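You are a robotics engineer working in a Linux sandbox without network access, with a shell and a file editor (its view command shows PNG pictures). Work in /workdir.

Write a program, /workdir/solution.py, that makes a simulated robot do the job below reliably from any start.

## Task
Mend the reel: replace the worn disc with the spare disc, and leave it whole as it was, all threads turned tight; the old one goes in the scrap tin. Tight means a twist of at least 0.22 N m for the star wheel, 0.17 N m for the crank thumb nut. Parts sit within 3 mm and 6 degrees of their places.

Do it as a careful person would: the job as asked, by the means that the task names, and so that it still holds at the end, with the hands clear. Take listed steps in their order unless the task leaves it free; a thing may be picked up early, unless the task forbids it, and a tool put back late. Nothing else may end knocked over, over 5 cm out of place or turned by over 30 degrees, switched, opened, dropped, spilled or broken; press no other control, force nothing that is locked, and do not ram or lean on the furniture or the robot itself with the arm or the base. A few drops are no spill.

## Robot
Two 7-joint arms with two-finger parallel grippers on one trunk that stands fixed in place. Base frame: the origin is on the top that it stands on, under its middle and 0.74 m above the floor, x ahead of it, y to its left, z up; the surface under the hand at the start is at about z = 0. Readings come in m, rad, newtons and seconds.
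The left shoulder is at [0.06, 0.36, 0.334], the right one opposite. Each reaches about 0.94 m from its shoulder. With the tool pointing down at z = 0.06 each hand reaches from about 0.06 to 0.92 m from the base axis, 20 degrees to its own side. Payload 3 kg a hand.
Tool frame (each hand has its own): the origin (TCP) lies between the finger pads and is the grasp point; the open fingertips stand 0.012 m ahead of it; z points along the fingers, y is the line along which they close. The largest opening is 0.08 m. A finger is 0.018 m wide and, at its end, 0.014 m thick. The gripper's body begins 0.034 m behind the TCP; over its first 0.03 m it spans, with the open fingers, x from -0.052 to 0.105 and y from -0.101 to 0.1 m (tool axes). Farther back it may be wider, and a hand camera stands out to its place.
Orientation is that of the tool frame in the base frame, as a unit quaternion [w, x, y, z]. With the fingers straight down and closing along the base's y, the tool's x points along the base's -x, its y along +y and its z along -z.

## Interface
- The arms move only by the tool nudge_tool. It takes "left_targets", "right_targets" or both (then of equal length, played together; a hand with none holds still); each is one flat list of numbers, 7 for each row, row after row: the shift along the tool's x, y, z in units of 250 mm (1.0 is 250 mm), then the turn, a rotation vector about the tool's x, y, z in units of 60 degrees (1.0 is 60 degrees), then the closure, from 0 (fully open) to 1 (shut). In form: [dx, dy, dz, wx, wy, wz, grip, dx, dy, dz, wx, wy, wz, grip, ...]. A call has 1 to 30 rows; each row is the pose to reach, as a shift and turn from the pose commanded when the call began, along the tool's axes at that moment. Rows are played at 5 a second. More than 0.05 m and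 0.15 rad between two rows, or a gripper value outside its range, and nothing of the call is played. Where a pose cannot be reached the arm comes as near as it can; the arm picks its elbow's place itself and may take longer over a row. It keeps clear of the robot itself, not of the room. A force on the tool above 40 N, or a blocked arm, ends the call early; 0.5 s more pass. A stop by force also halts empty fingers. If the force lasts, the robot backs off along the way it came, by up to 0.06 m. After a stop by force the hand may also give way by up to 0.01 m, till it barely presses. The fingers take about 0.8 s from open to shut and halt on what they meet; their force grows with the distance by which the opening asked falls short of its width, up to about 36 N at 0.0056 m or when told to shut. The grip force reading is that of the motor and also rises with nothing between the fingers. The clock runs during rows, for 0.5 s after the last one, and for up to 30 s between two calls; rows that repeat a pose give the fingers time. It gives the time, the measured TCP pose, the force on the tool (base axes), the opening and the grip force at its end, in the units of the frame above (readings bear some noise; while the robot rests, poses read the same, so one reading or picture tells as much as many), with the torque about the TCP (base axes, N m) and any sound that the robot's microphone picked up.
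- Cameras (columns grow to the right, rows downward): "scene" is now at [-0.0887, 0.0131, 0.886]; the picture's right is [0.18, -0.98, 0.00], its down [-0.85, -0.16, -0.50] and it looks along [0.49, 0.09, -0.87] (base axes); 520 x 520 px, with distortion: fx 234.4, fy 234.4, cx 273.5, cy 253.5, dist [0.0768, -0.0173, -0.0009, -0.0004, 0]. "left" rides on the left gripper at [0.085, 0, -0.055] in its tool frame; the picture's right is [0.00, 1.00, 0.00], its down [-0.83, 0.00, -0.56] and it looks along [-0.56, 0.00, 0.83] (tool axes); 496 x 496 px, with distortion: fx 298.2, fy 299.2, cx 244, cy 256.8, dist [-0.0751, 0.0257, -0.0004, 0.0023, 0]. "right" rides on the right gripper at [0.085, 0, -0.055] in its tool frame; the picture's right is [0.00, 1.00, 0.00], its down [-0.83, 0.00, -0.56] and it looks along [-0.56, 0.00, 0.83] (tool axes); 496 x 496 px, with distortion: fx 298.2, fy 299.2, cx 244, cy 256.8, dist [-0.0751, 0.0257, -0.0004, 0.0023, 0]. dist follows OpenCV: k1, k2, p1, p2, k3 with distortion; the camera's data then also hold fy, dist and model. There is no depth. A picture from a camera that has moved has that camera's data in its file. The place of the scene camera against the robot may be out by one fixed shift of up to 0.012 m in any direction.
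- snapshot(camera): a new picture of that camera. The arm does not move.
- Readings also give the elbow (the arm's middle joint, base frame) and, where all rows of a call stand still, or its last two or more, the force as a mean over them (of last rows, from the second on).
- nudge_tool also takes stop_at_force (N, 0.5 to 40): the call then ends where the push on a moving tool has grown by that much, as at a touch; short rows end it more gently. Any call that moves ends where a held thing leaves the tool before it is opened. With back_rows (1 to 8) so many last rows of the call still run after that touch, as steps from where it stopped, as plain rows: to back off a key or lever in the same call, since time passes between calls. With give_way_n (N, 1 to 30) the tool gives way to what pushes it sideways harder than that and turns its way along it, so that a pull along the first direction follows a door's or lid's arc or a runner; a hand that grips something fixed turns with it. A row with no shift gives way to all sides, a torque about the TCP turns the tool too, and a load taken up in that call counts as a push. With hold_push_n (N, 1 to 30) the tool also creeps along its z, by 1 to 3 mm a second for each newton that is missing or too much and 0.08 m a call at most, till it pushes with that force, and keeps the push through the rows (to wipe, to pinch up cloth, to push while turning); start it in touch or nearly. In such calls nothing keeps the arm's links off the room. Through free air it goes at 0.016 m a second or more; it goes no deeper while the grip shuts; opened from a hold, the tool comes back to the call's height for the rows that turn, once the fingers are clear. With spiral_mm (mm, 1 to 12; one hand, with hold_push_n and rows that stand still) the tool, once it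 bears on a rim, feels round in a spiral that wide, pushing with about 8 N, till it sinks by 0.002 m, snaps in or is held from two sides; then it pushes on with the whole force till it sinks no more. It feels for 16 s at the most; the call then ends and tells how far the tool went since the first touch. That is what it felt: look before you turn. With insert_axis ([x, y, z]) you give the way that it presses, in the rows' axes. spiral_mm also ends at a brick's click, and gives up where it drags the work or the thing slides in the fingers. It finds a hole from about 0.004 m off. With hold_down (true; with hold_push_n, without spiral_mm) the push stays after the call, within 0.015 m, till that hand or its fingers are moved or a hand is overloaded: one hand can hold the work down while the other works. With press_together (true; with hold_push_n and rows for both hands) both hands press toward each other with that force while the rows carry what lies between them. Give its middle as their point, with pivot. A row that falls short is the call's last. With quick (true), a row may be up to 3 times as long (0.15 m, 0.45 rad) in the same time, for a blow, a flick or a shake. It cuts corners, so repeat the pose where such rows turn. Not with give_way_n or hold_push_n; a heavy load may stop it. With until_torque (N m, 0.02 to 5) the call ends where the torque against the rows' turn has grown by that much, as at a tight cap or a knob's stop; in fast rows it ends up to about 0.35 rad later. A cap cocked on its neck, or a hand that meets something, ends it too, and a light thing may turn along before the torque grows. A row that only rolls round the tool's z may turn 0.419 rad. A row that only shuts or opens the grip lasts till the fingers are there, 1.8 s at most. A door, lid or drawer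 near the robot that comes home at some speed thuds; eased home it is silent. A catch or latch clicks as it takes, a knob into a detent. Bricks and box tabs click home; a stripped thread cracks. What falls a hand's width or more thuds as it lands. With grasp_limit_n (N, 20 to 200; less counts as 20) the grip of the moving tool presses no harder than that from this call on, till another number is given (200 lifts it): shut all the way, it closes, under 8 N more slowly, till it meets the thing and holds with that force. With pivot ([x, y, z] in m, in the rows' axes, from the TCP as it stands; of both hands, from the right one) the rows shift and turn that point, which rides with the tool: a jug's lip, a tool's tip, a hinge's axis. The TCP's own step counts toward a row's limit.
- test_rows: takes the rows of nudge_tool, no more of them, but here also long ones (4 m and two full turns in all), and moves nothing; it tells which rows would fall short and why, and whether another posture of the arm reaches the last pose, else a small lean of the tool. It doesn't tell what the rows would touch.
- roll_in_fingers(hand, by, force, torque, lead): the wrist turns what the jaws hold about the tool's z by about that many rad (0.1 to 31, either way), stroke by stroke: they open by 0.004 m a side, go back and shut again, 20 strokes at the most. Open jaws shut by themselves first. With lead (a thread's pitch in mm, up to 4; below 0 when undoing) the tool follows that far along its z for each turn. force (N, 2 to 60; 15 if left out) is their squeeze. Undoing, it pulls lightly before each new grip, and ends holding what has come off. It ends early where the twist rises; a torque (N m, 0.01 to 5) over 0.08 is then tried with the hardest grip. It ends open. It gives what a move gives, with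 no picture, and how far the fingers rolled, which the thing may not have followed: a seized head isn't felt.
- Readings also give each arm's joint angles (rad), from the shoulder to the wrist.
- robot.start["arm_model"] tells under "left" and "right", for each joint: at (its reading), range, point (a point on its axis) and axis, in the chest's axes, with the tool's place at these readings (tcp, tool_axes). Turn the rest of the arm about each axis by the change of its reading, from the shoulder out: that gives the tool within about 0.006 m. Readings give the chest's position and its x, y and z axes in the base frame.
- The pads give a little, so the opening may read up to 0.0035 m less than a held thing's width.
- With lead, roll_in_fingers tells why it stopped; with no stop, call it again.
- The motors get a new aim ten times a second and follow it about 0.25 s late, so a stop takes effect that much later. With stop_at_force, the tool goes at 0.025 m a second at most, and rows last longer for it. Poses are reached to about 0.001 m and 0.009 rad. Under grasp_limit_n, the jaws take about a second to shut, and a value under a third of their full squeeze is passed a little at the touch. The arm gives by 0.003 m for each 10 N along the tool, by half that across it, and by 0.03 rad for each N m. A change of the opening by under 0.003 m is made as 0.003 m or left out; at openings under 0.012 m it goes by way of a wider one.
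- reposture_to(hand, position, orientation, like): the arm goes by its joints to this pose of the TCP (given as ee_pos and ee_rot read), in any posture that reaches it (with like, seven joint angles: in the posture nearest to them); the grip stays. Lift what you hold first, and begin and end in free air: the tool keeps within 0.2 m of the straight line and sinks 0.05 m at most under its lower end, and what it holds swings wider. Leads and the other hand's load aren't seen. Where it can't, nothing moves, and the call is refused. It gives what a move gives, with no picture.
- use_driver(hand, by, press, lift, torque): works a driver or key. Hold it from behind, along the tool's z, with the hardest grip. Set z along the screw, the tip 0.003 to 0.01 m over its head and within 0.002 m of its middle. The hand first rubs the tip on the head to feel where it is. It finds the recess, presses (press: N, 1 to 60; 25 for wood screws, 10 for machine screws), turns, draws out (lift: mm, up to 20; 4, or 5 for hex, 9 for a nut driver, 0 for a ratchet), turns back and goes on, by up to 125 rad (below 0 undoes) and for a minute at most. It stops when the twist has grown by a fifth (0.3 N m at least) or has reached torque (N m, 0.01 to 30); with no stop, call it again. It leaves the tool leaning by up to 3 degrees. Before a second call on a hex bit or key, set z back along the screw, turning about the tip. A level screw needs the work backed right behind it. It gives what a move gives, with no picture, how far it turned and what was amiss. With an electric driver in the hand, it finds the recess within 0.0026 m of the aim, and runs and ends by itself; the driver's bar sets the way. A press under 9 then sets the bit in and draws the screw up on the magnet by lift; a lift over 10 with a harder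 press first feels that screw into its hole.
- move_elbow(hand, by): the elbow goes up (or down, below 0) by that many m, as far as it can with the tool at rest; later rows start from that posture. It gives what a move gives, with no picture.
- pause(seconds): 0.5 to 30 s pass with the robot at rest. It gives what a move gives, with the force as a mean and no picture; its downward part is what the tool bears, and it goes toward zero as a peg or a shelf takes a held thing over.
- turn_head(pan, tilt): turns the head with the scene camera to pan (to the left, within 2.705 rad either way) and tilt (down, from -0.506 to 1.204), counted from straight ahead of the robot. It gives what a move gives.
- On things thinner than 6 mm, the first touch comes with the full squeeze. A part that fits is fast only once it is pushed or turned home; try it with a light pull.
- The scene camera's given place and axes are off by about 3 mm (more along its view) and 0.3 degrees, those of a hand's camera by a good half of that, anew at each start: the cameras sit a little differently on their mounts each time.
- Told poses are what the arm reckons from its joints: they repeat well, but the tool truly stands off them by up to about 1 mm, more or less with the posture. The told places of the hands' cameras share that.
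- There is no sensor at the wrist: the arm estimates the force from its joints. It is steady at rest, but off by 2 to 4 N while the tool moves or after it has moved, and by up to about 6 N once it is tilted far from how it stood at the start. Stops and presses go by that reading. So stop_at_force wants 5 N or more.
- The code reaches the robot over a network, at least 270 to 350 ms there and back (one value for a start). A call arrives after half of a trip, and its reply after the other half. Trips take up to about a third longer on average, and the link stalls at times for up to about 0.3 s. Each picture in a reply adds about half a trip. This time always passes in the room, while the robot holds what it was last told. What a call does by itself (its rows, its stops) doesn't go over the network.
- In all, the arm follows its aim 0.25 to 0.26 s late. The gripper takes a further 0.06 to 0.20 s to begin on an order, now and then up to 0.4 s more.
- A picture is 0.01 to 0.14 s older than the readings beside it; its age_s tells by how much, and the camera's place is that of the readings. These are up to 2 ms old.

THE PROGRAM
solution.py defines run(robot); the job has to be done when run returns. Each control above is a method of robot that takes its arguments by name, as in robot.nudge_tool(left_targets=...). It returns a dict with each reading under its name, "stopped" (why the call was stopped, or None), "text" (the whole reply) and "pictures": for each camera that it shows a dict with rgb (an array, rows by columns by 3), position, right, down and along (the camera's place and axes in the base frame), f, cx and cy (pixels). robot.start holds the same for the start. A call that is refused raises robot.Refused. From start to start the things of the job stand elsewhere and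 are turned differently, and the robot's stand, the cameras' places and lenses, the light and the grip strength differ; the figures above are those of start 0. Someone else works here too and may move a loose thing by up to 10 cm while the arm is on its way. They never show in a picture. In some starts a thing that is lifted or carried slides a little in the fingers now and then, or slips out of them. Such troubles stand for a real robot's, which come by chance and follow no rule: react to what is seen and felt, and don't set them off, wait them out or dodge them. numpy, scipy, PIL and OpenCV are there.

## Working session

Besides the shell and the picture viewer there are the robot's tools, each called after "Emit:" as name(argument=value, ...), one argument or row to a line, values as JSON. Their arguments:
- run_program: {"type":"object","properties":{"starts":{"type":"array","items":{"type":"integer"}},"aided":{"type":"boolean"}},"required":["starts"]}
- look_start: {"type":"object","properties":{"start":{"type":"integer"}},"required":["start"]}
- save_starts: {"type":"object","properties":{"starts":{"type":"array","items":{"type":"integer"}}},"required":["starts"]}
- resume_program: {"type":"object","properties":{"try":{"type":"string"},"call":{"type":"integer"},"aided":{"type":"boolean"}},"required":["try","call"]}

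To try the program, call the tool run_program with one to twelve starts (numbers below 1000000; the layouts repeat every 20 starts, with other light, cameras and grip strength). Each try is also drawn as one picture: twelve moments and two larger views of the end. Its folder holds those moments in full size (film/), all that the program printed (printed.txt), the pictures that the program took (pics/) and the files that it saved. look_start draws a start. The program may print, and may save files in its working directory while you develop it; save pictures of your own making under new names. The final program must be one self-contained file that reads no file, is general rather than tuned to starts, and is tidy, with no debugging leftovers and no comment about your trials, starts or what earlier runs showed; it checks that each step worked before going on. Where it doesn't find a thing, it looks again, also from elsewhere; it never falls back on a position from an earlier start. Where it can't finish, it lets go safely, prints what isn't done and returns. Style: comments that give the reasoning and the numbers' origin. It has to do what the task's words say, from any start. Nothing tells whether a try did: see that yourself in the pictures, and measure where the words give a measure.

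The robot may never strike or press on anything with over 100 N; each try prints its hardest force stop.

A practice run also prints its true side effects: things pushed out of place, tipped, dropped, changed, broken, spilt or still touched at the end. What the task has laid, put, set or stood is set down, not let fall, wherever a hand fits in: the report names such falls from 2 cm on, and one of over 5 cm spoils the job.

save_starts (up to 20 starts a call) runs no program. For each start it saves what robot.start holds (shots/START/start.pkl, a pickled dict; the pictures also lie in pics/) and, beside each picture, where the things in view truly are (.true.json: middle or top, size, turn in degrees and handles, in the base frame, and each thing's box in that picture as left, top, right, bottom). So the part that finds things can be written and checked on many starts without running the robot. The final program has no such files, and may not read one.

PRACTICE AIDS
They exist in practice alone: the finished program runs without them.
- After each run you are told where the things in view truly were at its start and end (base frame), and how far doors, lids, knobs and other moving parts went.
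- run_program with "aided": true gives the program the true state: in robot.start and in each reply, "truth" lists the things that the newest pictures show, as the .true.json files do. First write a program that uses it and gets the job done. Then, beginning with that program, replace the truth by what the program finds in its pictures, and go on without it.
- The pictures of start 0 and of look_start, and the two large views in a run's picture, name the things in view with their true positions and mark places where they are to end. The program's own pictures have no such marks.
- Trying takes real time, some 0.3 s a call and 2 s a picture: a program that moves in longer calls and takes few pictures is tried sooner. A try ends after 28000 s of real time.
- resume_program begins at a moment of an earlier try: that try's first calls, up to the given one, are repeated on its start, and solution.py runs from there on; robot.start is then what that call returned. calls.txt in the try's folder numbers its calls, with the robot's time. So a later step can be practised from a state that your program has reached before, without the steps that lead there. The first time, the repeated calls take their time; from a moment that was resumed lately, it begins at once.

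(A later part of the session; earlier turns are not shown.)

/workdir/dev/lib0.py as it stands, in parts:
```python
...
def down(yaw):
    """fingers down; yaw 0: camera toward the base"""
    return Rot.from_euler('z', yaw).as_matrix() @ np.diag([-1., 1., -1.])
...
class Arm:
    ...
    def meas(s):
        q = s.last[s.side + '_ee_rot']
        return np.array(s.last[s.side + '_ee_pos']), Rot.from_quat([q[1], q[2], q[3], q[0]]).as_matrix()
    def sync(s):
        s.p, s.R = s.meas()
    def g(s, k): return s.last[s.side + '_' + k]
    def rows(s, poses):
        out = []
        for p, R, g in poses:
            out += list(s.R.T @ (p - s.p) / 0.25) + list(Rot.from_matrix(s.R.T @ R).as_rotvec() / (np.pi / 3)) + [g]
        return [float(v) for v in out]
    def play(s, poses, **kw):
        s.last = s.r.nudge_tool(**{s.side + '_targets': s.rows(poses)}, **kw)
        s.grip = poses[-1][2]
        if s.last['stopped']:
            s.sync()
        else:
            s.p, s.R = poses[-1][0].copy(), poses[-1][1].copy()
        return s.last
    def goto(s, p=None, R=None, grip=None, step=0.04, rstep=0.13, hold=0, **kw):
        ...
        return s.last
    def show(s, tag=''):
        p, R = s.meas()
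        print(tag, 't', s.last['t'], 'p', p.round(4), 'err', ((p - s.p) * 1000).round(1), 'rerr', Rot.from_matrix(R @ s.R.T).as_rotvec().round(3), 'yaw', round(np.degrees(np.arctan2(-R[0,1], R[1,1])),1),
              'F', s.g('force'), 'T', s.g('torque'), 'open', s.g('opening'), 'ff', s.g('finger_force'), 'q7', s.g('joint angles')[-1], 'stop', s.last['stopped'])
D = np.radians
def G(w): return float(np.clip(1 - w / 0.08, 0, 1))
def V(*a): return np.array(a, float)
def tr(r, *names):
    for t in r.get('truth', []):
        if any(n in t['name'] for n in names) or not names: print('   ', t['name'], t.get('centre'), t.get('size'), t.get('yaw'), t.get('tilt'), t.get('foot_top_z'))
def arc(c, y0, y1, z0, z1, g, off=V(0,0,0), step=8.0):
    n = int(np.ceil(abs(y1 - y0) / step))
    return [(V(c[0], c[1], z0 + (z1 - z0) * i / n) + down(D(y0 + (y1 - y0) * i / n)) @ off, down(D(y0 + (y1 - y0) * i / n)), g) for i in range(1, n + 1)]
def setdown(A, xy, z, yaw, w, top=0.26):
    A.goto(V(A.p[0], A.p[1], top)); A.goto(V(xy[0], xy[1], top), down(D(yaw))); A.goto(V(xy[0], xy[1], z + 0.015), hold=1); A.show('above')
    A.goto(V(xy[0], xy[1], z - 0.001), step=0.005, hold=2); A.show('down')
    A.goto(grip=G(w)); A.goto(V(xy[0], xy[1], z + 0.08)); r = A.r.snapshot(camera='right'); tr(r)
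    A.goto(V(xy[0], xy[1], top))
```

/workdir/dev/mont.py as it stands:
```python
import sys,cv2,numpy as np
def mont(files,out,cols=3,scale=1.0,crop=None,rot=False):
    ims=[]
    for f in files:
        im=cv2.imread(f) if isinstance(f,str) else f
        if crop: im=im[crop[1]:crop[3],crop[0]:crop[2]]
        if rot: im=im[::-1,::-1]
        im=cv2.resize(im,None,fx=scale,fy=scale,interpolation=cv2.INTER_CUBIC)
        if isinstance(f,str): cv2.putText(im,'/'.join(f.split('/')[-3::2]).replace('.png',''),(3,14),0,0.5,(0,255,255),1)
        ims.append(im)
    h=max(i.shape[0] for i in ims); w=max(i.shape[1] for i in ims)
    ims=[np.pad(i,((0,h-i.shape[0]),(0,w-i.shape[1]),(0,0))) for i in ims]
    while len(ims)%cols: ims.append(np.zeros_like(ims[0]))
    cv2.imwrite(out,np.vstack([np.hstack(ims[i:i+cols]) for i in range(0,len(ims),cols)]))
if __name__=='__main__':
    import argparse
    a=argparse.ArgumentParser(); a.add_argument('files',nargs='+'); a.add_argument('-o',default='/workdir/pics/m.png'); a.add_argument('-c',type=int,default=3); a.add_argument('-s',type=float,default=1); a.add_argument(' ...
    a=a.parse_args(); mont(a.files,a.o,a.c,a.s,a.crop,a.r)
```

Emit:
run_program(
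  starts=[0],
  aided=true,
)

```text
start 0: the program ran to its end; ended at 242 s after 70 calls; force stops 0; side effects: none; picture: runs/006_start0/film.png
truly, at the start (base frame, m): spare disc middle [0.291, -0.066, 0.005], turned 71.0 degrees; drag cover middle [0.352, 0.1, 0.115], turned -90.0 degrees; reel crank middle [0.352, 0.087, 0.18], turned -90.0 degrees; star wheel middle [0.352, 0.098, 0.154], turned -90.0 degrees; crank thumb nut middle [0.352, 0.1, 0.177], turned -90.0 degrees; troll scrap top [0.417, -0.176, 0.004], turned -106.0 degrees; leaflet middle [0.576, 0.19, 0.133], turned -92.0 degrees; scrap tin middle [0.417, -0.176, 0.014], turned -106.0 degrees
truly, at the end (base frame, m): spare disc middle [0.291, -0.066, 0.005], turned 71.0 degrees; drag cover middle [0.352, 0.1, 0.115], turned -90.0 degrees; reel crank middle [0.161, -0.166, 0.019], turned -90.0 degrees; star wheel middle [0.352, 0.098, 0.154], turned -90.0 degrees; crank thumb nut middle [0.221, -0.151, 0.008], turned 122.0 degrees; leaflet middle [0.576, 0.19, 0.133], turned -92.0 degrees
b nut [0.221, -0.151, 0.008] [0.025, 0.025, 0.016] 122.0 0 [0.0, 0.016]
    troll scrap None [0.104, 0.084] -106.0 None None
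    scrap tin [0.417, -0.176, 0.014] [0.11, 0.09, 0.028] -106.0 0 [0.0, 0.028]
    reel crank [0.352, 0.087, 0.18] [0.106, 0.022, 0.038] -90.0 0 [0.161, 0.199]
    crank thumb nut [0.221, -0.151, 0.008] [0.025, 0.025, 0.016] 122.0 0 [0.0, 0.016]
crank shut t 214.6 p [0.352  0.0996 0.1723] err [ 0.  -0.4 -1.2] rerr [0.001 0.001 0.   ] yaw 90.0 F [-2.2, 0.8, 1.8] T [-0.23, -0.09, -0.06] open 0.0218 ff 36.5 q7 -1.264 stop None
lift t 216.2 p [0.352  0.0997 0.174 ] err [ 0.  -0.3 -2. ] rerr [0.001 0.001 0.   ] yaw 90.0 F [-1.2, 1.3, -0.3] T [-0.29, -0.07, -0.13] open 0.0218 ff 35.9 q7 -1.262 stop None
lift t 217.8 p [0.3521 0.0997 0.1783] err [ 0.1 -0.3 -1.7] rerr [0.001 0.001 0.   ] yaw 90.0 F [-0.8, -0.1, -3.0] T [-0.14, -0.06, -0.1] open 0.0218 ff 35.9 q7 -1.258 stop None
lift t 219.9 p [0.3522 0.0996 0.1882] err [ 0.2 -0.4 -1.8] rerr [0.001 0.001 0.   ] yaw 90.0 F [0.0, 0.9, -1.7] T [-0.17, -0.02, -0.22] open 0.0218 ff 36.1 q7 -1.251 stop None
lift t 222.1 p [0.3519 0.0992 0.1982] err [-0.1 -0.8 -1.8] rerr [0.001 0.001 0.   ] yaw 90.0 F [-0.1, 0.2, -2.2] T [-0.16, 0.01, -0.23] open 0.0218 ff 36.0 q7 -1.244 stop None
    reel crank [0.352, 0.087, 0.206] [0.106, 0.022, 0.038] -90.0 0 [0.187, 0.225]
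    crank thumb nut [0.221, -0.151, 0.008] [0.025, 0.025, 0.016] 122.0 0 [0.0, 0.016]
above t 227.8 p [ 0.1614 -0.1489  0.221 ] err [  1.4   1.1 193.5] rerr [-0.001  0.001 -0.001] yaw 89.9 F [-0.9, 1.3, 0.7] T [-0.36, -0.17, 0.01] open 0.0218 ff 36.5 q7 -1.33 stop None
down t 229.2 p [ 0.1621 -0.1466  0.2137] err [  2.1   3.4 202.2] rerr [-0.011  0.     0.   ] yaw 90.0 F [-1.0, -0.9, -0.7] T [-0.09, -0.12, 0.17] open 0.0218 ff 36.0 q7 -1.33 stop None
    spare disc [0.291, -0.066, 0.005] [0.046, 0.046, 0.009] 71.0 0 [0.0, 0.009]
    drag cover [0.352, 0.1, 0.115] [0.055, 0.054, 0.036] -90.0 0 [0.097, 0.133]
    spacer sleeve [0.352, 0.1, 0.141] [0.018, 0.018, 0.016] -90.0 0 [0.133, 0.149]
    reel crank [0.161, -0.166, 0.019] [0.106, 0.022, 0.038] -90.0 0 [0.0, 0.038]
    star wheel [0.352, 0.098, 0.154] [0.051, 0.053, 0.011] -90.0 0 [0.149, 0.16]
    crank thumb nut [0.221, -0.151, 0.008] [0.025, 0.025, 0.016] 122.0 0 [0.0, 0.016]
    troll scrap None [0.104, 0.084] -106.0 None None
    scrap tin [0.417, -0.176, 0.014] [0.11, 0.09, 0.028] -106.0 0 [0.0, 0.028]
    star wheel [0.352, 0.098, 0.154] [0.051, 0.053, 0.011] -90.0 0 [0.149, 0.16]
```

```bash
cd /workdir; R=runs/006_start0; grep -v -e leaflet -e scrap -e spare $R/printed.txt | cut -c1-200 ; tail -1 $R/calls.txt; python3 dev/mont.py $(ls $R/pics/*.png | tail -n +4) -r -c 3 -s 1.1 -o pics/m1.png
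```

```text
at nut t 10.1 p [0.3521 0.0996 0.1839] err [ 0.1 -0.4 -0.1] rerr [-0.002 -0.001  0.001] yaw 50.1 F [-0.4, -0.7, 1.0] T [-0.1, -0.06, 0.09] open 0.0348 ff 0.1 q7 0.211 stop None
stroke 0 t 14.4 p [0.3532 0.0997 0.1841] err [ 1.2 -0.3 -3.2] rerr [ 0.003 -0.004  0.005] yaw 130.3 F [2.6, 3.2, -4.9] T [-0.08, -0.32, 0.02] open 0.0241 ff 35.8 q7 -1.15 stop None
stroke 1 t 20.3 p [0.3531 0.0997 0.1839] err [ 1.1 -0.3 -3.8] rerr [0.001 0.002 0.004] yaw 130.2 F [4.2, 4.5, -7.2] T [-0.17, -0.24, -0.14] open 0.0237 ff 35.3 q7 -1.148 stop None
stroke 2 t 26.4 p [0.3533 0.0995 0.1845] err [ 1.3 -0.5 -3.5] rerr [-0.002 -0.004 -0.001] yaw 129.9 F [3.8, 5.5, -5.7] T [-0.21, -0.11, 0.0] open 0.0237 ff 36.4 q7 -1.15 stop None
stroke 3 t 32.2 p [0.353  0.0997 0.1847] err [ 1.  -0.3 -3.6] rerr [-0.002  0.001  0.005] yaw 130.3 F [5.0, 4.4, -7.9] T [-0.21, -0.04, -0.15] open 0.0241 ff 36.3 q7 -1.155 stop None
stroke 4 t 38.1 p [0.3531 0.0996 0.1847] err [ 1.1 -0.4 -4. ] rerr [-0.002 -0.004  0.004] yaw 130.2 F [5.3, 4.9, -7.4] T [-0.34, 0.01, -0.12] open 0.0241 ff 35.4 q7 -1.147 stop None
stroke 5 t 44.3 p [0.353  0.0997 0.1855] err [ 1.  -0.3 -3.5] rerr [0.    0.    0.004] yaw 130.2 F [4.0, 4.2, -7.7] T [-0.2, -0.1, -0.02] open 0.0241 ff 35.7 q7 -1.148 stop None
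stroke 6 t 50.1 p [0.353  0.0998 0.1852] err [ 1.  -0.2 -4.1] rerr [ 0.    -0.004  0.005] yaw 130.3 F [5.3, 4.4, -9.1] T [-0.09, -0.03, -0.06] open 0.0237 ff 36.2 q7 -1.155 stop None
stroke 7 t 56.3 p [0.353  0.0997 0.1858] err [ 1.  -0.3 -3.9] rerr [-0.003  0.004  0.005] yaw 130.3 F [6.6, 5.4, -7.1] T [-0.23, 0.19, -0.06] open 0.0237 ff 35.7 q7 -1.157 stop None
stroke 8 t 62.1 p [0.3534 0.0993 0.1859] err [ 1.4 -0.7 -4.1] rerr [ 0.002 -0.001  0.005] yaw 130.3 F [3.2, 4.6, -6.3] T [-0.15, -0.1, -0.06] open 0.0241 ff 36.1 q7 -1.154 stop None
stroke 9 t 68.1 p [0.3529 0.0997 0.1867] err [ 0.9 -0.3 -3.6] rerr [ 0.002 -0.001  0.004] yaw 130.2 F [4.0, 3.8, -6.6] T [-0.11, -0.22, -0.08] open 0.0241 ff 36.1 q7 -1.15 stop None
stroke 10 t 74.0 p [0.3529 0.0996 0.187 ] err [ 0.9 -0.4 -3.7] rerr [ 0.002 -0.001  0.005] yaw 130.3 F [4.3, 5.5, -7.8] T [-0.28, -0.07, -0.14] open 0.0237 ff 35.5 q7 -1.168 stop None
stroke 11 t 79.9 p [0.353  0.0996 0.1871] err [ 1.  -0.4 -3.9] rerr [ 0.    -0.004  0.004] yaw 130.2 F [4.6, 4.8, -6.8] T [-0.2, -0.05, -0.13] open 0.0237 ff 35.8 q7 -1.157 stop None
stroke 12 t 85.8 p [0.3532 0.0992 0.1872] err [ 1.2 -0.8 -4.1] rerr [ 0.003 -0.004  0.005] yaw 130.3 F [4.7, 3.2, -5.9] T [-0.09, -0.13, -0.07] open 0.0237 ff 35.9 q7 -1.157 stop None
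stroke 13 t 91.8 p [0.353  0.0995 0.1874] err [ 1.  -0.5 -4.3] rerr [-0.002  0.001  0.005] yaw 130.3 F [5.0, 4.8, -8.4] T [-0.2, -0.03, -0.06] open 0.0241 ff 35.9 q7 -1.155 stop None
stroke 14 t 98.0 p [0.3528 0.0999 0.188 ] err [ 0.8 -0.1 -4. ] rerr [ 0.002 -0.001  0.005] yaw 130.3 F [4.0, 4.4, -7.5] T [-0.27, -0.23, -0.13] open 0.0241 ff 35.7 q7 -1.164 stop None
stroke 15 t 103.8 p [0.3529 0.0998 0.1883] err [ 0.9 -0.2 -4. ] rerr [ 0.002 -0.001  0.002] yaw 130.1 F [4.4, 5.1, -7.8] T [-0.27, -0.14, -0.06] open 0.0237 ff 35.8 q7 -1.161 stop None
stroke 16 t 109.9 p [0.3531 0.0997 0.1886] err [ 1.1 -0.3 -4.1] rerr [ 0.    -0.004  0.004] yaw 130.2 F [3.2, 2.8, -3.8] T [-0.01, -0.47, 0.02] open 0.0237 ff 36.0 q7 -1.155 stop None
stroke 17 t 116.0 p [0.3533 0.0994 0.1889] err [ 1.3 -0.6 -4.1] rerr [ 0.002 -0.001  0.005] yaw 130.3 F [5.6, 5.7, -7.1] T [-0.23, -0.02, -0.1] open 0.0237 ff 36.6 q7 -1.161 stop None
stroke 18 t 122.0 p [0.3529 0.0998 0.1891] err [ 0.9 -0.2 -4.2] rerr [ 0.    -0.004  0.006] yaw 130.4 F [4.9, 4.5, -6.5] T [-0.24, -0.16, 0.05] open 0.0241 ff 35.5 q7 -1.168 stop None
stroke 19 t 127.8 p [0.353  0.0998 0.1893] err [ 1.  -0.2 -4.4] rerr [ 0.002 -0.001 -0.001] yaw 129.9 F [3.8, 3.4, -6.1] T [-0.12, -0.23, -0.2] open 0.0237 ff 36.0 q7 -1.162 stop None
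stroke 20 t 133.7 p [0.3531 0.0997 0.1895] err [ 1.1 -0.3 -4.5] rerr [ 0.002 -0.001  0.005] yaw 130.3 F [4.0, 3.6, -6.0] T [-0.16, -0.25, -0.27] open 0.0237 ff 36.2 q7 -1.162 stop None
stroke 21 t 139.8 p [0.3531 0.0997 0.1898] err [ 1.1 -0.3 -4.5] rerr [ 0.001 -0.003  0.004] yaw 130.2 F [3.3, 4.8, -5.8] T [-0.14, -0.24, -0.08] open 0.0233 ff 36.4 q7 -1.157 stop None
stroke 22 t 145.7 p [0.353  0.0997 0.1898] err [ 1.  -0.3 -4.9] rerr [-0.001 -0.002  0.008] yaw 130.5 F [4.0, 4.7, -6.9] T [-0.17, -0.1, -0.03] open 0.0237 ff 36.3 q7 -1.175 stop None
stroke 23 t 151.8 p [0.3532 0.0996 0.1905] err [ 1.2 -0.4 -4.5] rerr [ 0.002 -0.001  0.004] yaw 130.2 F [2.4, 5.5, -6.0] T [-0.41, -0.41, -0.08] open 0.0241 ff 35.6 q7 -1.169 stop None
stroke 24 t 157.7 p [0.3526 0.0997 0.1934] err [ 0.6 -0.3 -1.9] rerr [-0.002 -0.004 -0.001] yaw 129.9 F [-0.5, 1.3, -0.6] T [-0.28, -0.18, -0.03] open 0.0237 ff 36.3 q7 -1.157 stop None
stroke 25 t 163.7 p [0.3522 0.0994 0.1941] err [ 0.2 -0.6 -1.6] rerr [-0.004  0.002 -0.001] yaw 129.9 F [-0.3, 1.3, -2.2] T [-0.3, -0.11, -0.23] open 0.0233 ff 35.8 q7 -1.161 stop None
stroke 26 t 169.6 p [0.3527 0.0996 0.1944] err [ 0.7 -0.4 -1.6] rerr [-0.003 -0.005 -0.001] yaw 129.9 F [0.3, 0.4, -1.4] T [-0.19, -0.01, 0.0] open 0.0241 ff 35.8 q7 -1.164 stop None
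stroke 27 t 175.7 p [0.3529 0.0998 0.1944] err [ 0.9 -0.2 -1.9] rerr [-0.002  0.001 -0.001] yaw 129.9 F [-0.2, 1.3, -0.5] T [-0.32, -0.09, 0.02] open 0.0241 ff 36.2 q7 -1.166 stop None
stroke 28 t 182.0 p [0.3525 0.0999 0.1952] err [ 0.5 -0.1 -1.5] rerr [-0.001 -0.002 -0.001] yaw 129.9 F [-0.5, 1.6, -1.0] T [-0.28, -0.12, -0.01] open 0.0241 ff 36.0 q7 -1.162 stop None
stroke 29 t 188.1 p [0.3528 0.0996 0.1954] err [ 0.8 -0.4 -1.6] rerr [-0.004 -0.003 -0.001] yaw 129.9 F [-0.5, -1.0, 0.0] T [-0.07, -0.16, -0.1] open 0.0237 ff 36.2 q7 -1.159 stop None
    crank thumb nut [0.352, 0.1, 0.186] [0.025, 0.025, 0.016] 163.0 0 [0.178, 0.194]
lifted t 190.8 p [0.3526 0.0993 0.2185] err [ 0.6 -0.7 -1.5] rerr [0.    0.    0.007] yaw 90.4 F [-0.9, -0.9, -1.2] T [-0.03, -0.03, -0.12] open 0.0237 ff 36.3 q7 -0.506 stop None
    crank thumb nut [0.352, 0.1, 0.209] [0.025, 0.025, 0.016] 123.0 0 [0.201, 0.217]
above t 197.8 p [ 0.2198 -0.1513  0.0284] err [-0.2 -1.3 -1.6] rerr [ 0.     0.003 -0.001] yaw 89.9 F [-0.3, -0.2, 0.9] T [-0.09, -0.11, -0.05] open 0.0237 ff 36.2 q7 -1.682 stop None
down t 199.9 p [ 0.2206 -0.1508  0.0169] err [ 0.6 -0.8  2.9] rerr [ 0.     0.003 -0.001] yaw 89.9 F [-4.4, -0.4, 14.1] T [-0.3, -0.16, 0.02] open 0.0237 ff 36.5 q7 -1.702 stop None
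    drag cover [0.352, 0.1, 0.115] [0.055, 0.054, 0.036] -90.0 0 [0.097, 0.133]
    reel crank [0.352, 0.087, 0.18] [0.106, 0.022, 0.038] -90.0 0 [0.161, 0.199]
    star wheel [0.352, 0.098, 0.154] [0.051, 0.053, 0.011] -90.0 0 [0.149, 0.16]
    crank thumb nut [0.221, -0.151, 0.008] [0.025, 0.025, 0.016] 122.0 0 [0.0, 0.016]
    reel crank [0.352, 0.087, 0.18] [0.106, 0.022, 0.038] -90.0 0 [0.161, 0.199]
    crank thumb nut [0.221, -0.151, 0.008] [0.025, 0.025, 0.016] 122.0 0 [0.0, 0.016]
crank shut t 214.6 p [0.352  0.0996 0.1723] err [ 0.  -0.4 -1.2] rerr [0.001 0.001 0.   ] yaw 90.0 F [-2.2, 0.8, 1.8] T [-0.23, -0.09, -0.06] open 0.0218 ff 36.5 q7 -1.264 stop None
lift t 216.2 p [0.352  0.0997 0.174 ] err [ 0.  -0.3 -2. ] rerr [0.001 0.001 0.   ] yaw 90.0 F [-1.2, 1.3, -0.3] T [-0.29, -0.07, -0.13] open 0.0218 ff 35.9 q7 -1.262 stop None
lift t 217.8 p [0.3521 0.0997 0.1783] err [ 0.1 -0.3 -1.7] rerr [0.001 0.001 0.   ] yaw 90.0 F [-0.8, -0.1, -3.0] T [-0.14, -0.06, -0.1] open 0.0218 ff 35.9 q7 -1.258 stop None
lift t 219.9 p [0.3522 0.0996 0.1882] err [ 0.2 -0.4 -1.8] rerr [0.001 0.001 0.   ] yaw 90.0 F [0.0, 0.9, -1.7] T [-0.17, -0.02, -0.22] open 0.0218 ff 36.1 q7 -1.251 stop None
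lift t 222.1 p [0.3519 0.0992 0.1982] err [-0.1 -0.8 -1.8] rerr [0.001 0.001 0.   ] yaw 90.0 F [-0.1, 0.2, -2.2] T [-0.16, 0.01, -0.23] open 0.0218 ff 36.0 q7 -1.244 stop None
    reel crank [0.352, 0.087, 0.206] [0.106, 0.022, 0.038] -90.0 0 [0.187, 0.225]
    crank thumb nut [0.221, -0.151, 0.008] [0.025, 0.025, 0.016] 122.0 0 [0.0, 0.016]
above t 227.8 p [ 0.1614 -0.1489  0.221 ] err [  1.4   1.1 193.5] rerr [-0.001  0.001 -0.001] yaw 89.9 F [-0.9, 1.3, 0.7] T [-0.36, -0.17, 0.01] open 0.0218 ff 36.5 q7 -1.33 stop None
down t 229.2 p [ 0.1621 -0.1466  0.2137] err [  2.1   3.4 202.2] rerr [-0.011  0.     0.   ] yaw 90.0 F [-1.0, -0.9, -0.7] T [-0.09, -0.12, 0.17] open 0.0218 ff 36.0 q7 -1.33 stop None
    drag cover [0.352, 0.1, 0.115] [0.055, 0.054, 0.036] -90.0 0 [0.097, 0.133]
    spacer sleeve [0.352, 0.1, 0.141] [0.018, 0.018, 0.016] -90.0 0 [0.133, 0.149]
    reel crank [0.161, -0.166, 0.019] [0.106, 0.022, 0.038] -90.0 0 [0.0, 0.038]
    star wheel [0.352, 0.098, 0.154] [0.051, 0.053, 0.011] -90.0 0 [0.149, 0.16]
    crank thumb nut [0.221, -0.151, 0.008] [0.025, 0.025, 0.016] 122.0 0 [0.0, 0.016]
    star wheel [0.352, 0.098, 0.154] [0.051, 0.053, 0.011] -90.0 0 [0.149, 0.16]
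70 242.2 s nudge_tool
```

View /workdir/pics/m1.png

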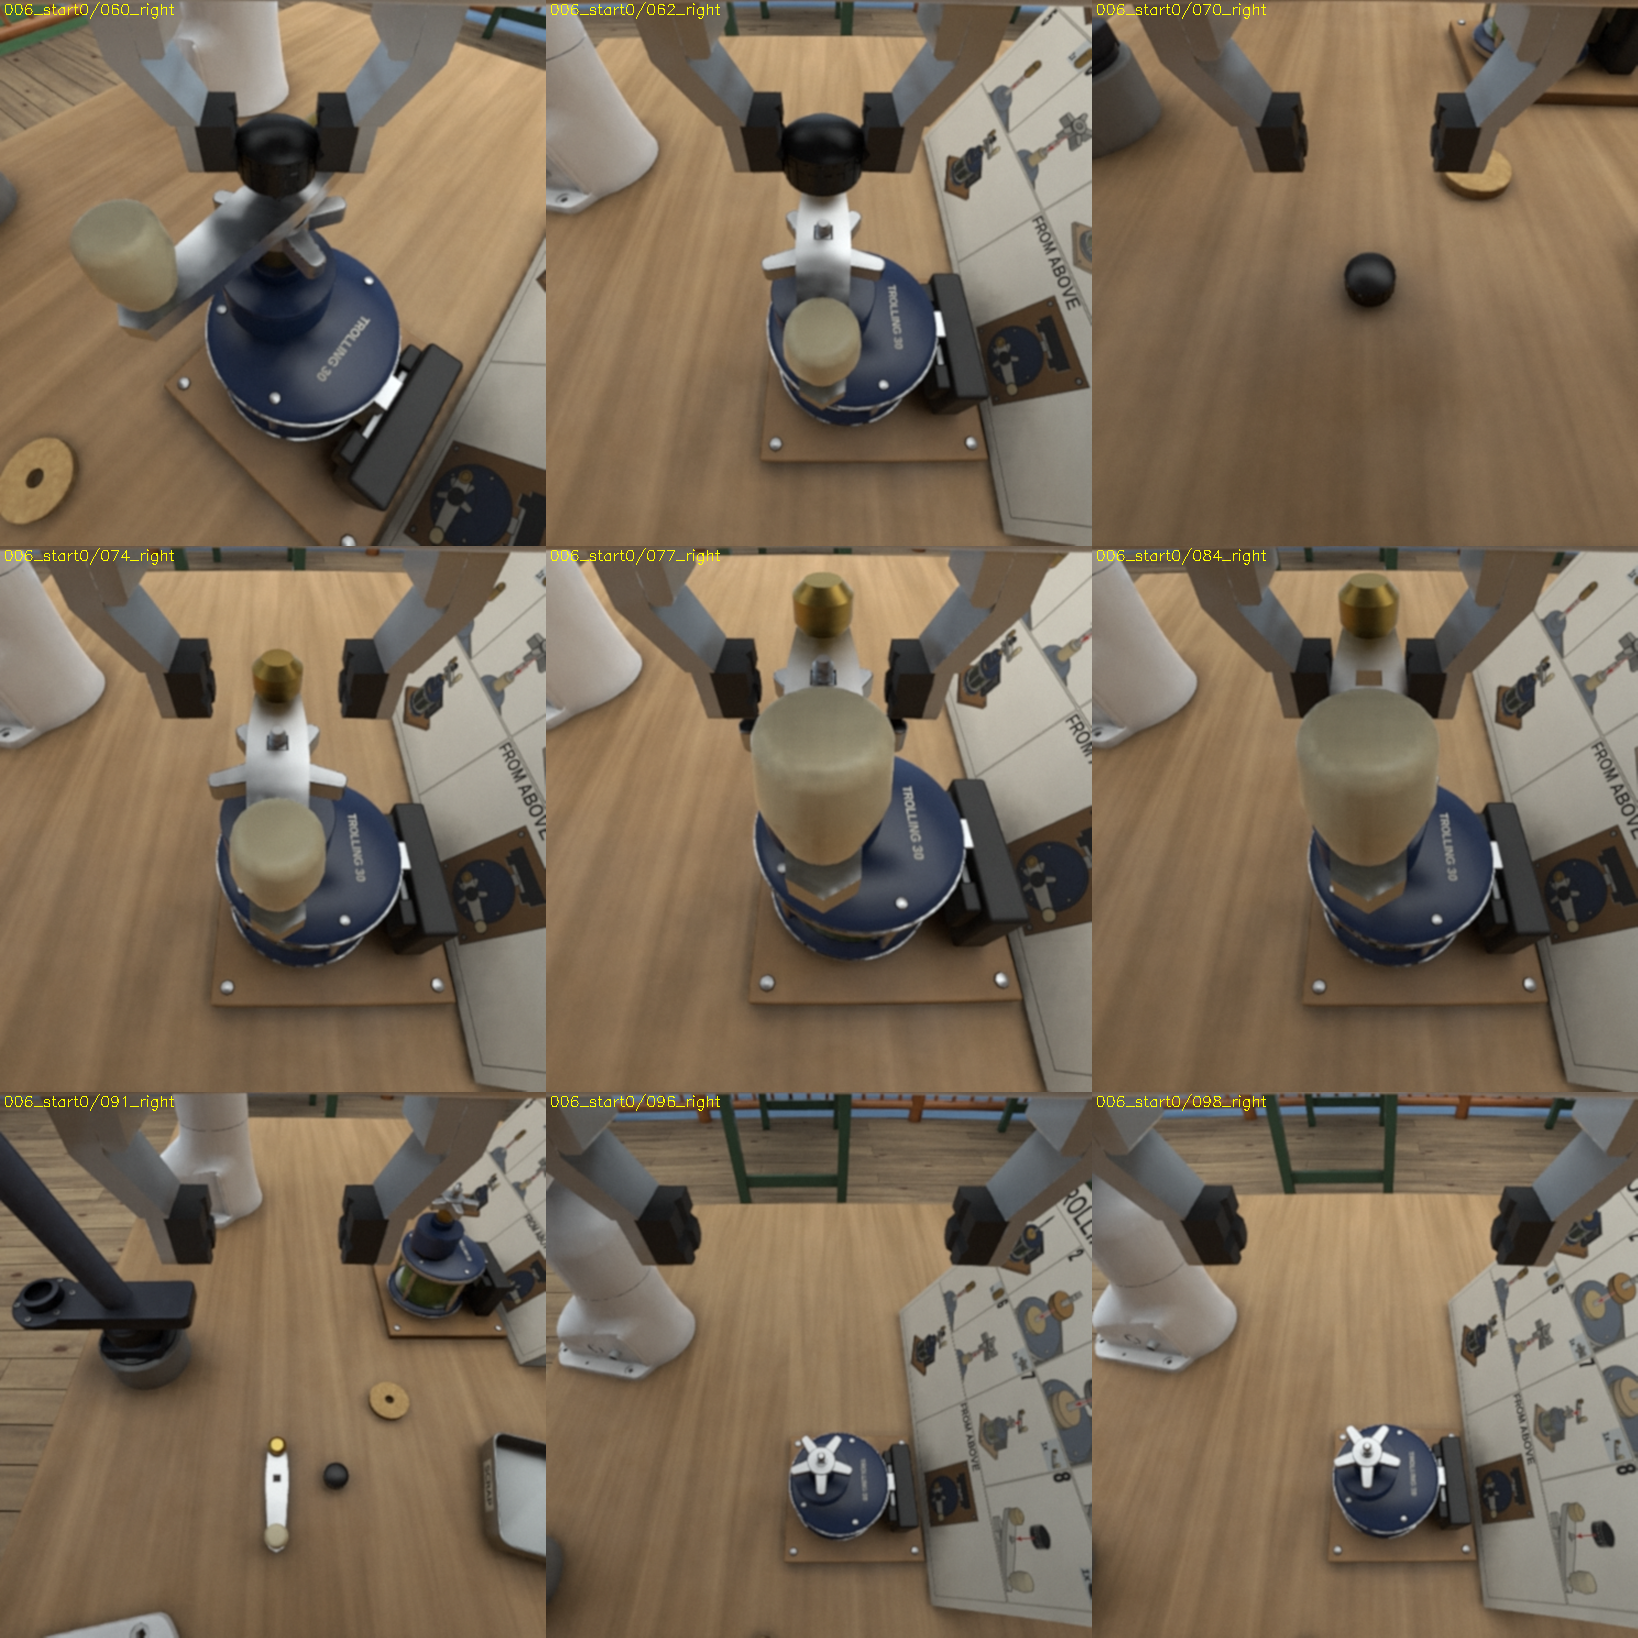

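```bash
cd /workdir; sed -n 50,62p runs/006_start0/calls.txt; cat > dev/e5.py <<'E'
def run(robot):
    A = Arm(robot, 'right'); A.grip = 1
    c = np.array([0.352, 0.1, 0])
    A.show()
    A.goto(c + [0,0,0.26], down(D(90)), hold=1); A.show()
    # reach map
    for yaw in (0, 90, 180):
        print('yaw', yaw)
        for x in np.arange(0.15, 0.56, 0.05):
            line = ''
            for y in np.arange(-0.35, 0.31, 0.05):
                if (x > 0.31 and abs(y) < 0.2): line += ' '; continue
                t = robot.test_rows(right_targets=A.rows([(V(x, y, 0.26), down(D(yaw/2+45)), 1), (V(x, y, 0.26), down(D(yaw)), 1), (V(x, y, 0.01), down(D(yaw)), 1)]))
                line += '.' if 'every row' in t['text'] else '#'
                if line[-1] == '#': bad = t
            print('%.2f' % x, line)
    print({k: v for k, v in bad.items() if k != 'truth'})
    setdown(A, (0.36, -0.27), 0.0125, 0, 0.04)
    A.goto(c + [0,0,0.26], down(D(90)), grip=0); A.goto(c + [0,0,0.19]); tr(robot.snapshot(camera='right'), 'star')
    A.goto(c + [0,0,0.165]); robot.snapshot(camera='right')
    A.goto(c + [0,0,0.20]); print(A.last['text'])
E
cat dev/lib0.py dev/e5.py > solution.py
```

```text
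50 212.9 s snapshot
51 214.6 s nudge_tool
52 216.2 s nudge_tool
53 217.8 s nudge_tool
54 219.9 s nudge_tool
55 222.1 s nudge_tool
56 222.4 s snapshot
57 223.9 s nudge_tool
58 226.4 s nudge_tool
59 227.8 s nudge_tool
60 229.2 s nudge_tool
61 230.7 s nudge_tool
62 232.2 s nudge_tool
```

Emit:
resume_program(
  try="006_start0",
  call=56,
  aided=true,
)

```text
start 0: the program ran to its end; ended at 349 s after 273 calls; force stops 0; side effects: none; picture: runs/007_start0/film.png
truly, at the start (base frame, m): spare disc middle [0.291, -0.066, 0.005], turned 71.0 degrees; drag cover middle [0.352, 0.1, 0.115], turned -90.0 degrees; reel crank middle [0.352, 0.087, 0.18], turned -90.0 degrees; star wheel middle [0.352, 0.098, 0.154], turned -90.0 degrees; crank thumb nut middle [0.352, 0.1, 0.177], turned -90.0 degrees; troll scrap top [0.417, -0.176, 0.004], turned -106.0 degrees; leaflet middle [0.576, 0.19, 0.133], turned -92.0 degrees; scrap tin middle [0.417, -0.176, 0.014], turned -106.0 degrees
truly, at the end (base frame, m): drag cover middle [0.352, 0.1, 0.115], turned -90.0 degrees; spacer sleeve middle [0.352, 0.1, 0.141], turned -90.0 degrees; reel crank middle [0.348, -0.27, 0.019], turned -180.0 degrees; star wheel middle [0.352, 0.098, 0.154], turned -90.0 degrees; crank thumb nut middle [0.221, -0.151, 0.008], turned 122.0 degrees; troll scrap top [0.417, -0.176, 0.004], turned -106.0 degrees; leaflet middle [0.576, 0.19, 0.133], turned -92.0 degrees; scrap tin middle [0.417, -0.176, 0.014], turned -106.0 degrees
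#####.##...###
0.20 #####.......##
0.25 ####........##
0.30 ###...........
0.35 #...        ..
0.40 ....        ..
0.45 ....        ..
0.50 ....        ..
0.55 ....        .#
yaw 180
0.15 #####......###
0.20 #####.......##
0.25 #####.......##
0.30 ####..........
0.35 #...        ..
0.40 ....        ..
0.45 ....        ..
0.50 ....        ..
0.55 ....        .#
{'stopped': None, 'text': 'right hand would fall short: row 1, 2, 3 (row 1: the arm is stretched; short by 0.029 m and 0.07 rad; no clear posture reaches the last pose from here)', 'right hand would fall short': 'row 1, 2, 3 (row 1: the arm is stretched; short by 0.029 m and 0.07 rad; no clear posture reaches the last pose from here)', 'pictures': {}}
above t 333.6 p [ 0.3611 -0.2701  0.0285] err [ 1.1 -0.1  1. ] rerr [ 0.    -0.006  0.002] yaw 0.1 F [0.2, 0.4, 0.5] T [-0.28, -0.04, -0.11] open 0.0218 ff 36.3 q7 -0.754 stop None
down t 335.6 p [ 0.3607 -0.2698  0.0126] err [0.7 0.2 1.1] rerr [ 0.    -0.004  0.002] yaw 0.1 F [0.0, 1.1, 0.2] T [-0.31, 0.04, -0.01] open 0.0218 ff 35.8 q7 -0.78 stop None
    spare disc [0.291, -0.066, 0.005] [0.046, 0.046, 0.009] 71.0 0 [0.0, 0.009]
    drag cover [0.352, 0.1, 0.115] [0.055, 0.054, 0.036] -90.0 0 [0.097, 0.133]
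    reel crank [0.348, -0.27, 0.019] [0.106, 0.022, 0.038] -180.0 0 [0.0, 0.038]
    star wheel [0.352, 0.098, 0.154] [0.051, 0.053, 0.011] -90.0 0 [0.149, 0.16]
    crank thumb nut [0.221, -0.151, 0.008] [0.025, 0.025, 0.016] 122.0 0 [0.0, 0.016]
    troll scrap None [0.104, 0.084] -106.0 None None
    scrap tin [0.417, -0.176, 0.014] [0.11, 0.09, 0.028] -106.0 0 [0.0, 0.028]
    star wheel [0.352, 0.098, 0.154] [0.051, 0.053, 0.011] -90.0 0 [0.149, 0.16]
t: 349.2
left_ee_pos: [0.2996, 0.4998, 0.3999]
left_ee_rot: [-0.001, 0.0, 1.0, 0.001]
left_force: [0.5, -2.6, -0.8]
left_torque: [0.2, 0.09, 0.18]
left_opening: 0.0799
left_finger_force: 0.1
left_joint angles: [-0.162, -0.963, -0.267, 2.658, -0.222, 1.435, -0.284]
left_elbow: [-0.155, 0.3469, 0.58]
right_ee_pos: [0.3519, 0.1001, 0.2006]
right_ee_rot: [0.0, -0.706, 0.708, -0.001]
right_force: [-0.1, 0.0, 0.2]
right_torque: [-0.09, -0.04, -0.07]
right_opening: 0.0795
right_finger_force: 0.1
right_joint angles: [-0.82, -0.836, 1.705, 2.149, 0.963, 1.105, -1.196]
right_elbow: [-0.0451, -0.127, 0.5378]
right joints allow a turn about the tool's z of: [0.698, -2.793]
chest position: [0.0001, -0.0001, 0.334]
chest axes: [[1.0, 0.0, 0.0], [0.0, 1.0, 0.0], [0.0, 0.0, 1.0]]
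head pan, tilt: [0.182, 1.049]
```

```bash
cd /workdir; R=$(ls -d runs/* | tail -1); echo $R; head -34 $R/printed.txt | cut -c1-900 ; tail -1 $R/calls.txt; python3 dev/mont.py $(ls $R/pics/*_right.png | tail -n 3) -r -c 3 -s 1.2 -o pics/m1.png
```

```text
runs/007_start0
 t 222.4 p [0.352  0.0993 0.1979] err [0. 0. 0.] rerr [0. 0. 0.] yaw 90.0 F [-0.3, 0.1, -2.2] T [-0.15, -0.02, -0.23] open 0.0218 ff 36.0 q7 -1.244 stop None
 t 224.1 p [0.3523 0.0996 0.2605] err [ 0.3 -0.4  0.5] rerr [0.    0.003 0.   ] yaw 90.0 F [-0.9, 0.2, -1.0] T [-0.13, -0.1, -0.17] open 0.0218 ff 36.3 q7 -1.204 stop None
yaw 0
0.15 #####.###.####
0.20 #####......###
0.25 ####........##
0.30 ###..........#
0.35 ....        ..
0.40 ....        ..
0.45 ....        ..
0.50 ....        ..
0.55 ....        .#
yaw 90
0.15 #####.##...###
0.20 #####.......##
0.25 ####........##
0.30 ###...........
0.35 #...        ..
0.40 ....        ..
0.45 ....        ..
0.50 ....        ..
0.55 ....        .#
yaw 180
0.15 #####......###
0.20 #####.......##
0.25 #####.......##
0.30 ####..........
0.35 #...        ..
0.40 ....        ..
0.45 ....        ..
0.50 ....        ..
0.55 ....        .#
{'stopped': None, 'text': 'right hand would fall short: row 1, 2, 3 (row 1: the arm is stretched; short by 0.029 m and 0.07 rad; no clear posture reaches the last pose from here)', 'right hand would fall short': 'row 1, 2, 3 (row 1: the arm is stretched; short by 0.029 m and 0.07 rad; no clear posture reaches the last pose from here)', 'pictures': {}}
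above t 333.6 p [ 0.3611 -0.2701  0.0285] err [ 1.1 -0.1  1. ] rerr [ 0.    -0.006  0.002] yaw 0.1 F [0.2, 0.4, 0.5] T [-0.28, -0.04, -0.11] open 0.0218 ff 36.3 q7 -0.754 stop None
329 349.2 s nudge_tool
```

View /workdir/pics/m1.png

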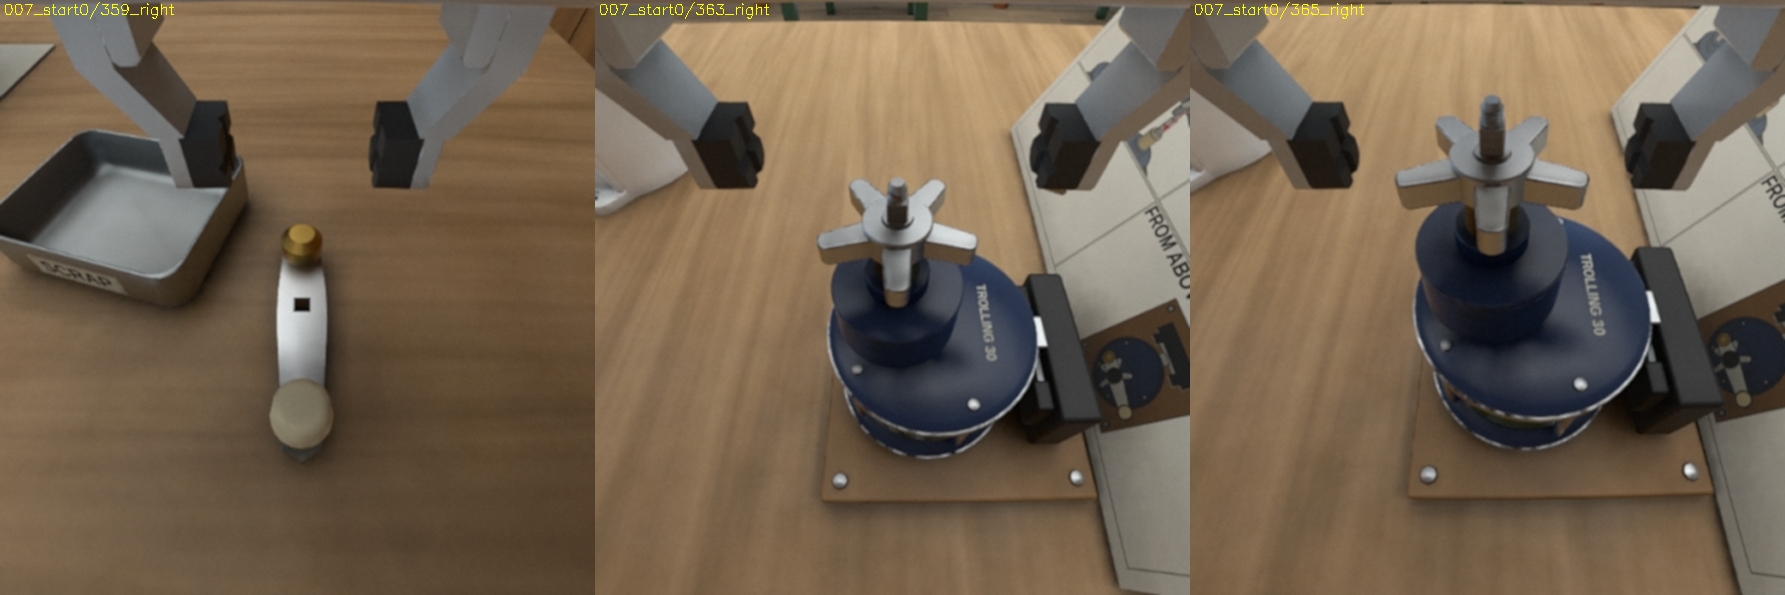

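```bash
cd /workdir; python3 - <<'E'
s=open('dev/lib0.py').read()
s=s.replace("    def show(s, tag=''):","""    def free(s, p=None, R=None, grip=None, tol=None, **kw):
        p = s.p.copy() if p is None else np.array(p, float); R = s.R.copy() if R is None else R
        s.goto(p, R, grip, **kw); s.sync()
        for i in range(4):
            e = np.linalg.norm(s.p - p); er = np.linalg.norm(Rot.from_matrix(s.R.T @ R).as_rotvec())
            if e > 0.01: raise RuntimeError('short %s %s' % (s.p, p))
            if tol is None or (e < tol and er < 0.005): break
            s.goto(p, R); s.sync()
        s.q = (p, R)
    def show(s, tag=''):""")
s=s[:s.index('def setdown')]+'''
def setdown(A, xy, z, yaw, w, top=0.26):
    A.free(V(A.p[0], A.p[1], top)); A.free(V(xy[0], xy[1], top), down(D(yaw))); A.free(V(xy[0], xy[1], z + 0.008), down(D(yaw)))
    A.goto(V(xy[0], xy[1], z - 0.001), down(D(yaw)), step=0.005, hold=2); A.show('down')
    A.goto(grip=G(w)); A.free(V(xy[0], xy[1], z + 0.04)); r = A.r.snapshot(camera='right')
    A.free(V(xy[0], xy[1], top))
    return r
'''
s=s.replace("""        print(tag, 't', s.last['t'], 'p', p.round(4), 'err', ((p - s.p) * 1000).round(1), 'rerr', Rot.from_matrix(R @ s.R.T).as_rotvec().round(3), 'yaw', round(np.degrees(np.arctan2(-R[0,1], R[1,1])),1),
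              'F', s.g('force'), 'T', s.g('torque'), 'open', s.g('opening'), 'ff', s.g('finger_force'), 'q7', s.g('joint angles')[-1], 'stop', s.last['stopped'])""",
"""        f = lambda v, n=1: ' '.join('%.*f' % (n, x) for x in v)
        print(tag, 't%.0f' % s.last['t'], 'p', f(p * 1000), 'e', f((p - s.p) * 1000), 'yaw %.1f' % np.degrees(np.arctan2(-R[0,1], R[1,1])), 'dy %.1f' % np.degrees(Rot.from_matrix(R @ s.R.T).as_rotvec()[2]),
              'F', f(s.g('force')), 'Tz', s.g('torque')[2], 'w %.1f' % (s.g('opening') * 1000), 'ff', s.g('finger_force'), s.last['stopped'] or '', s.last.get('sound', ''))""")
open('dev/lib0.py','w').write(s)
E
cat > dev/e6.py <<'E'
Q0 = [0.63, 0.215, 0.377, 2.231, -0.122, 0.716, -0.47]
def quat(R):
    q = Rot.from_matrix(R).as_quat(); return [float(q[3]), float(q[0]), float(q[1]), float(q[2])]
def home(A, c, yaw=90):
    A.last = A.r.reposture_to(hand='right', position=[c[0], c[1], 0.30], orientation=quat(down(D(yaw))), like=Q0); A.sync(); A.show('home'); print(A.g('joint angles'))
def run(robot):
    A = Arm(robot, 'right'); A.grip = 1
    c = np.array([0.352, 0.1, 0])
    setdown(A, (0.36, -0.29), 0.0125, 90, 0.04)
    A.free(c + [0,0,0.30], down(D(90)), grip=G(0.07)); print(A.g('joint angles'))
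    home(A, c)
    A.free(c + [0,0,0.20], down(D(90)), tol=0.0002); A.show('fine')
    for d in [(2,0,0)] * 3 + [(-2,0,0)] * 3 + [(0,2,0)] * 3 + [(0,-2,0)] * 3 + [(0,0,2)] * 2 + [(0,0,-2)] * 2:
        A.goto(A.p + V(*d) * 1e-4); A.show(str(d))
    y0, y1 = -18, 198
    z = 0.1595
    A.free(c + [0,0,0.20], down(D(y0))); A.free(c + [0,0,z], down(D(y0)), tol=0.0003); robot.snapshot(camera='right')
    A.p, A.R = A.q
    P = lambda z, y, g: (c + [0,0,z], down(D(y)), g)
    for k in range(24):
        dz = 0.001 * 0.6
        if k:
            A.play([P(z, y1, 1), P(z, y1, G(0.066))] + arc(c, y1, y0, z, z, G(0.066), step=22)[:6])
            A.play(arc(c, y1, y0, z, z, G(0.066), step=22)[6:]); A.sync(); A.goto(*P(z, y0, 0)[:2])
        A.play([P(z, y0, 1)] * 2 + arc(c, y0, y1, z, z, 1, step=22)[:5])
        A.play(arc(c, y0, y1, z, z, 1, step=22)[5:]); A.show('turned'); z0 = A.meas()[0][2]
        z += dz
        A.play([P(z + 0.003, y1, 1)] * 2); A.show('pull %d' % k)
        if A.meas()[0][2] - z0 > 0.0025: break
        if k % 4 == 0: tr(robot.snapshot(camera='right'), 'star')
    tr(robot.snapshot(camera='right'), 'star')
    A.goto(c + [0,0,0.20], step=0.005); A.show('lifted'); tr(robot.snapshot(camera='right'), 'star')
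E
cat dev/lib0.py dev/e6.py > solution.py
```

```text
(no output)
```

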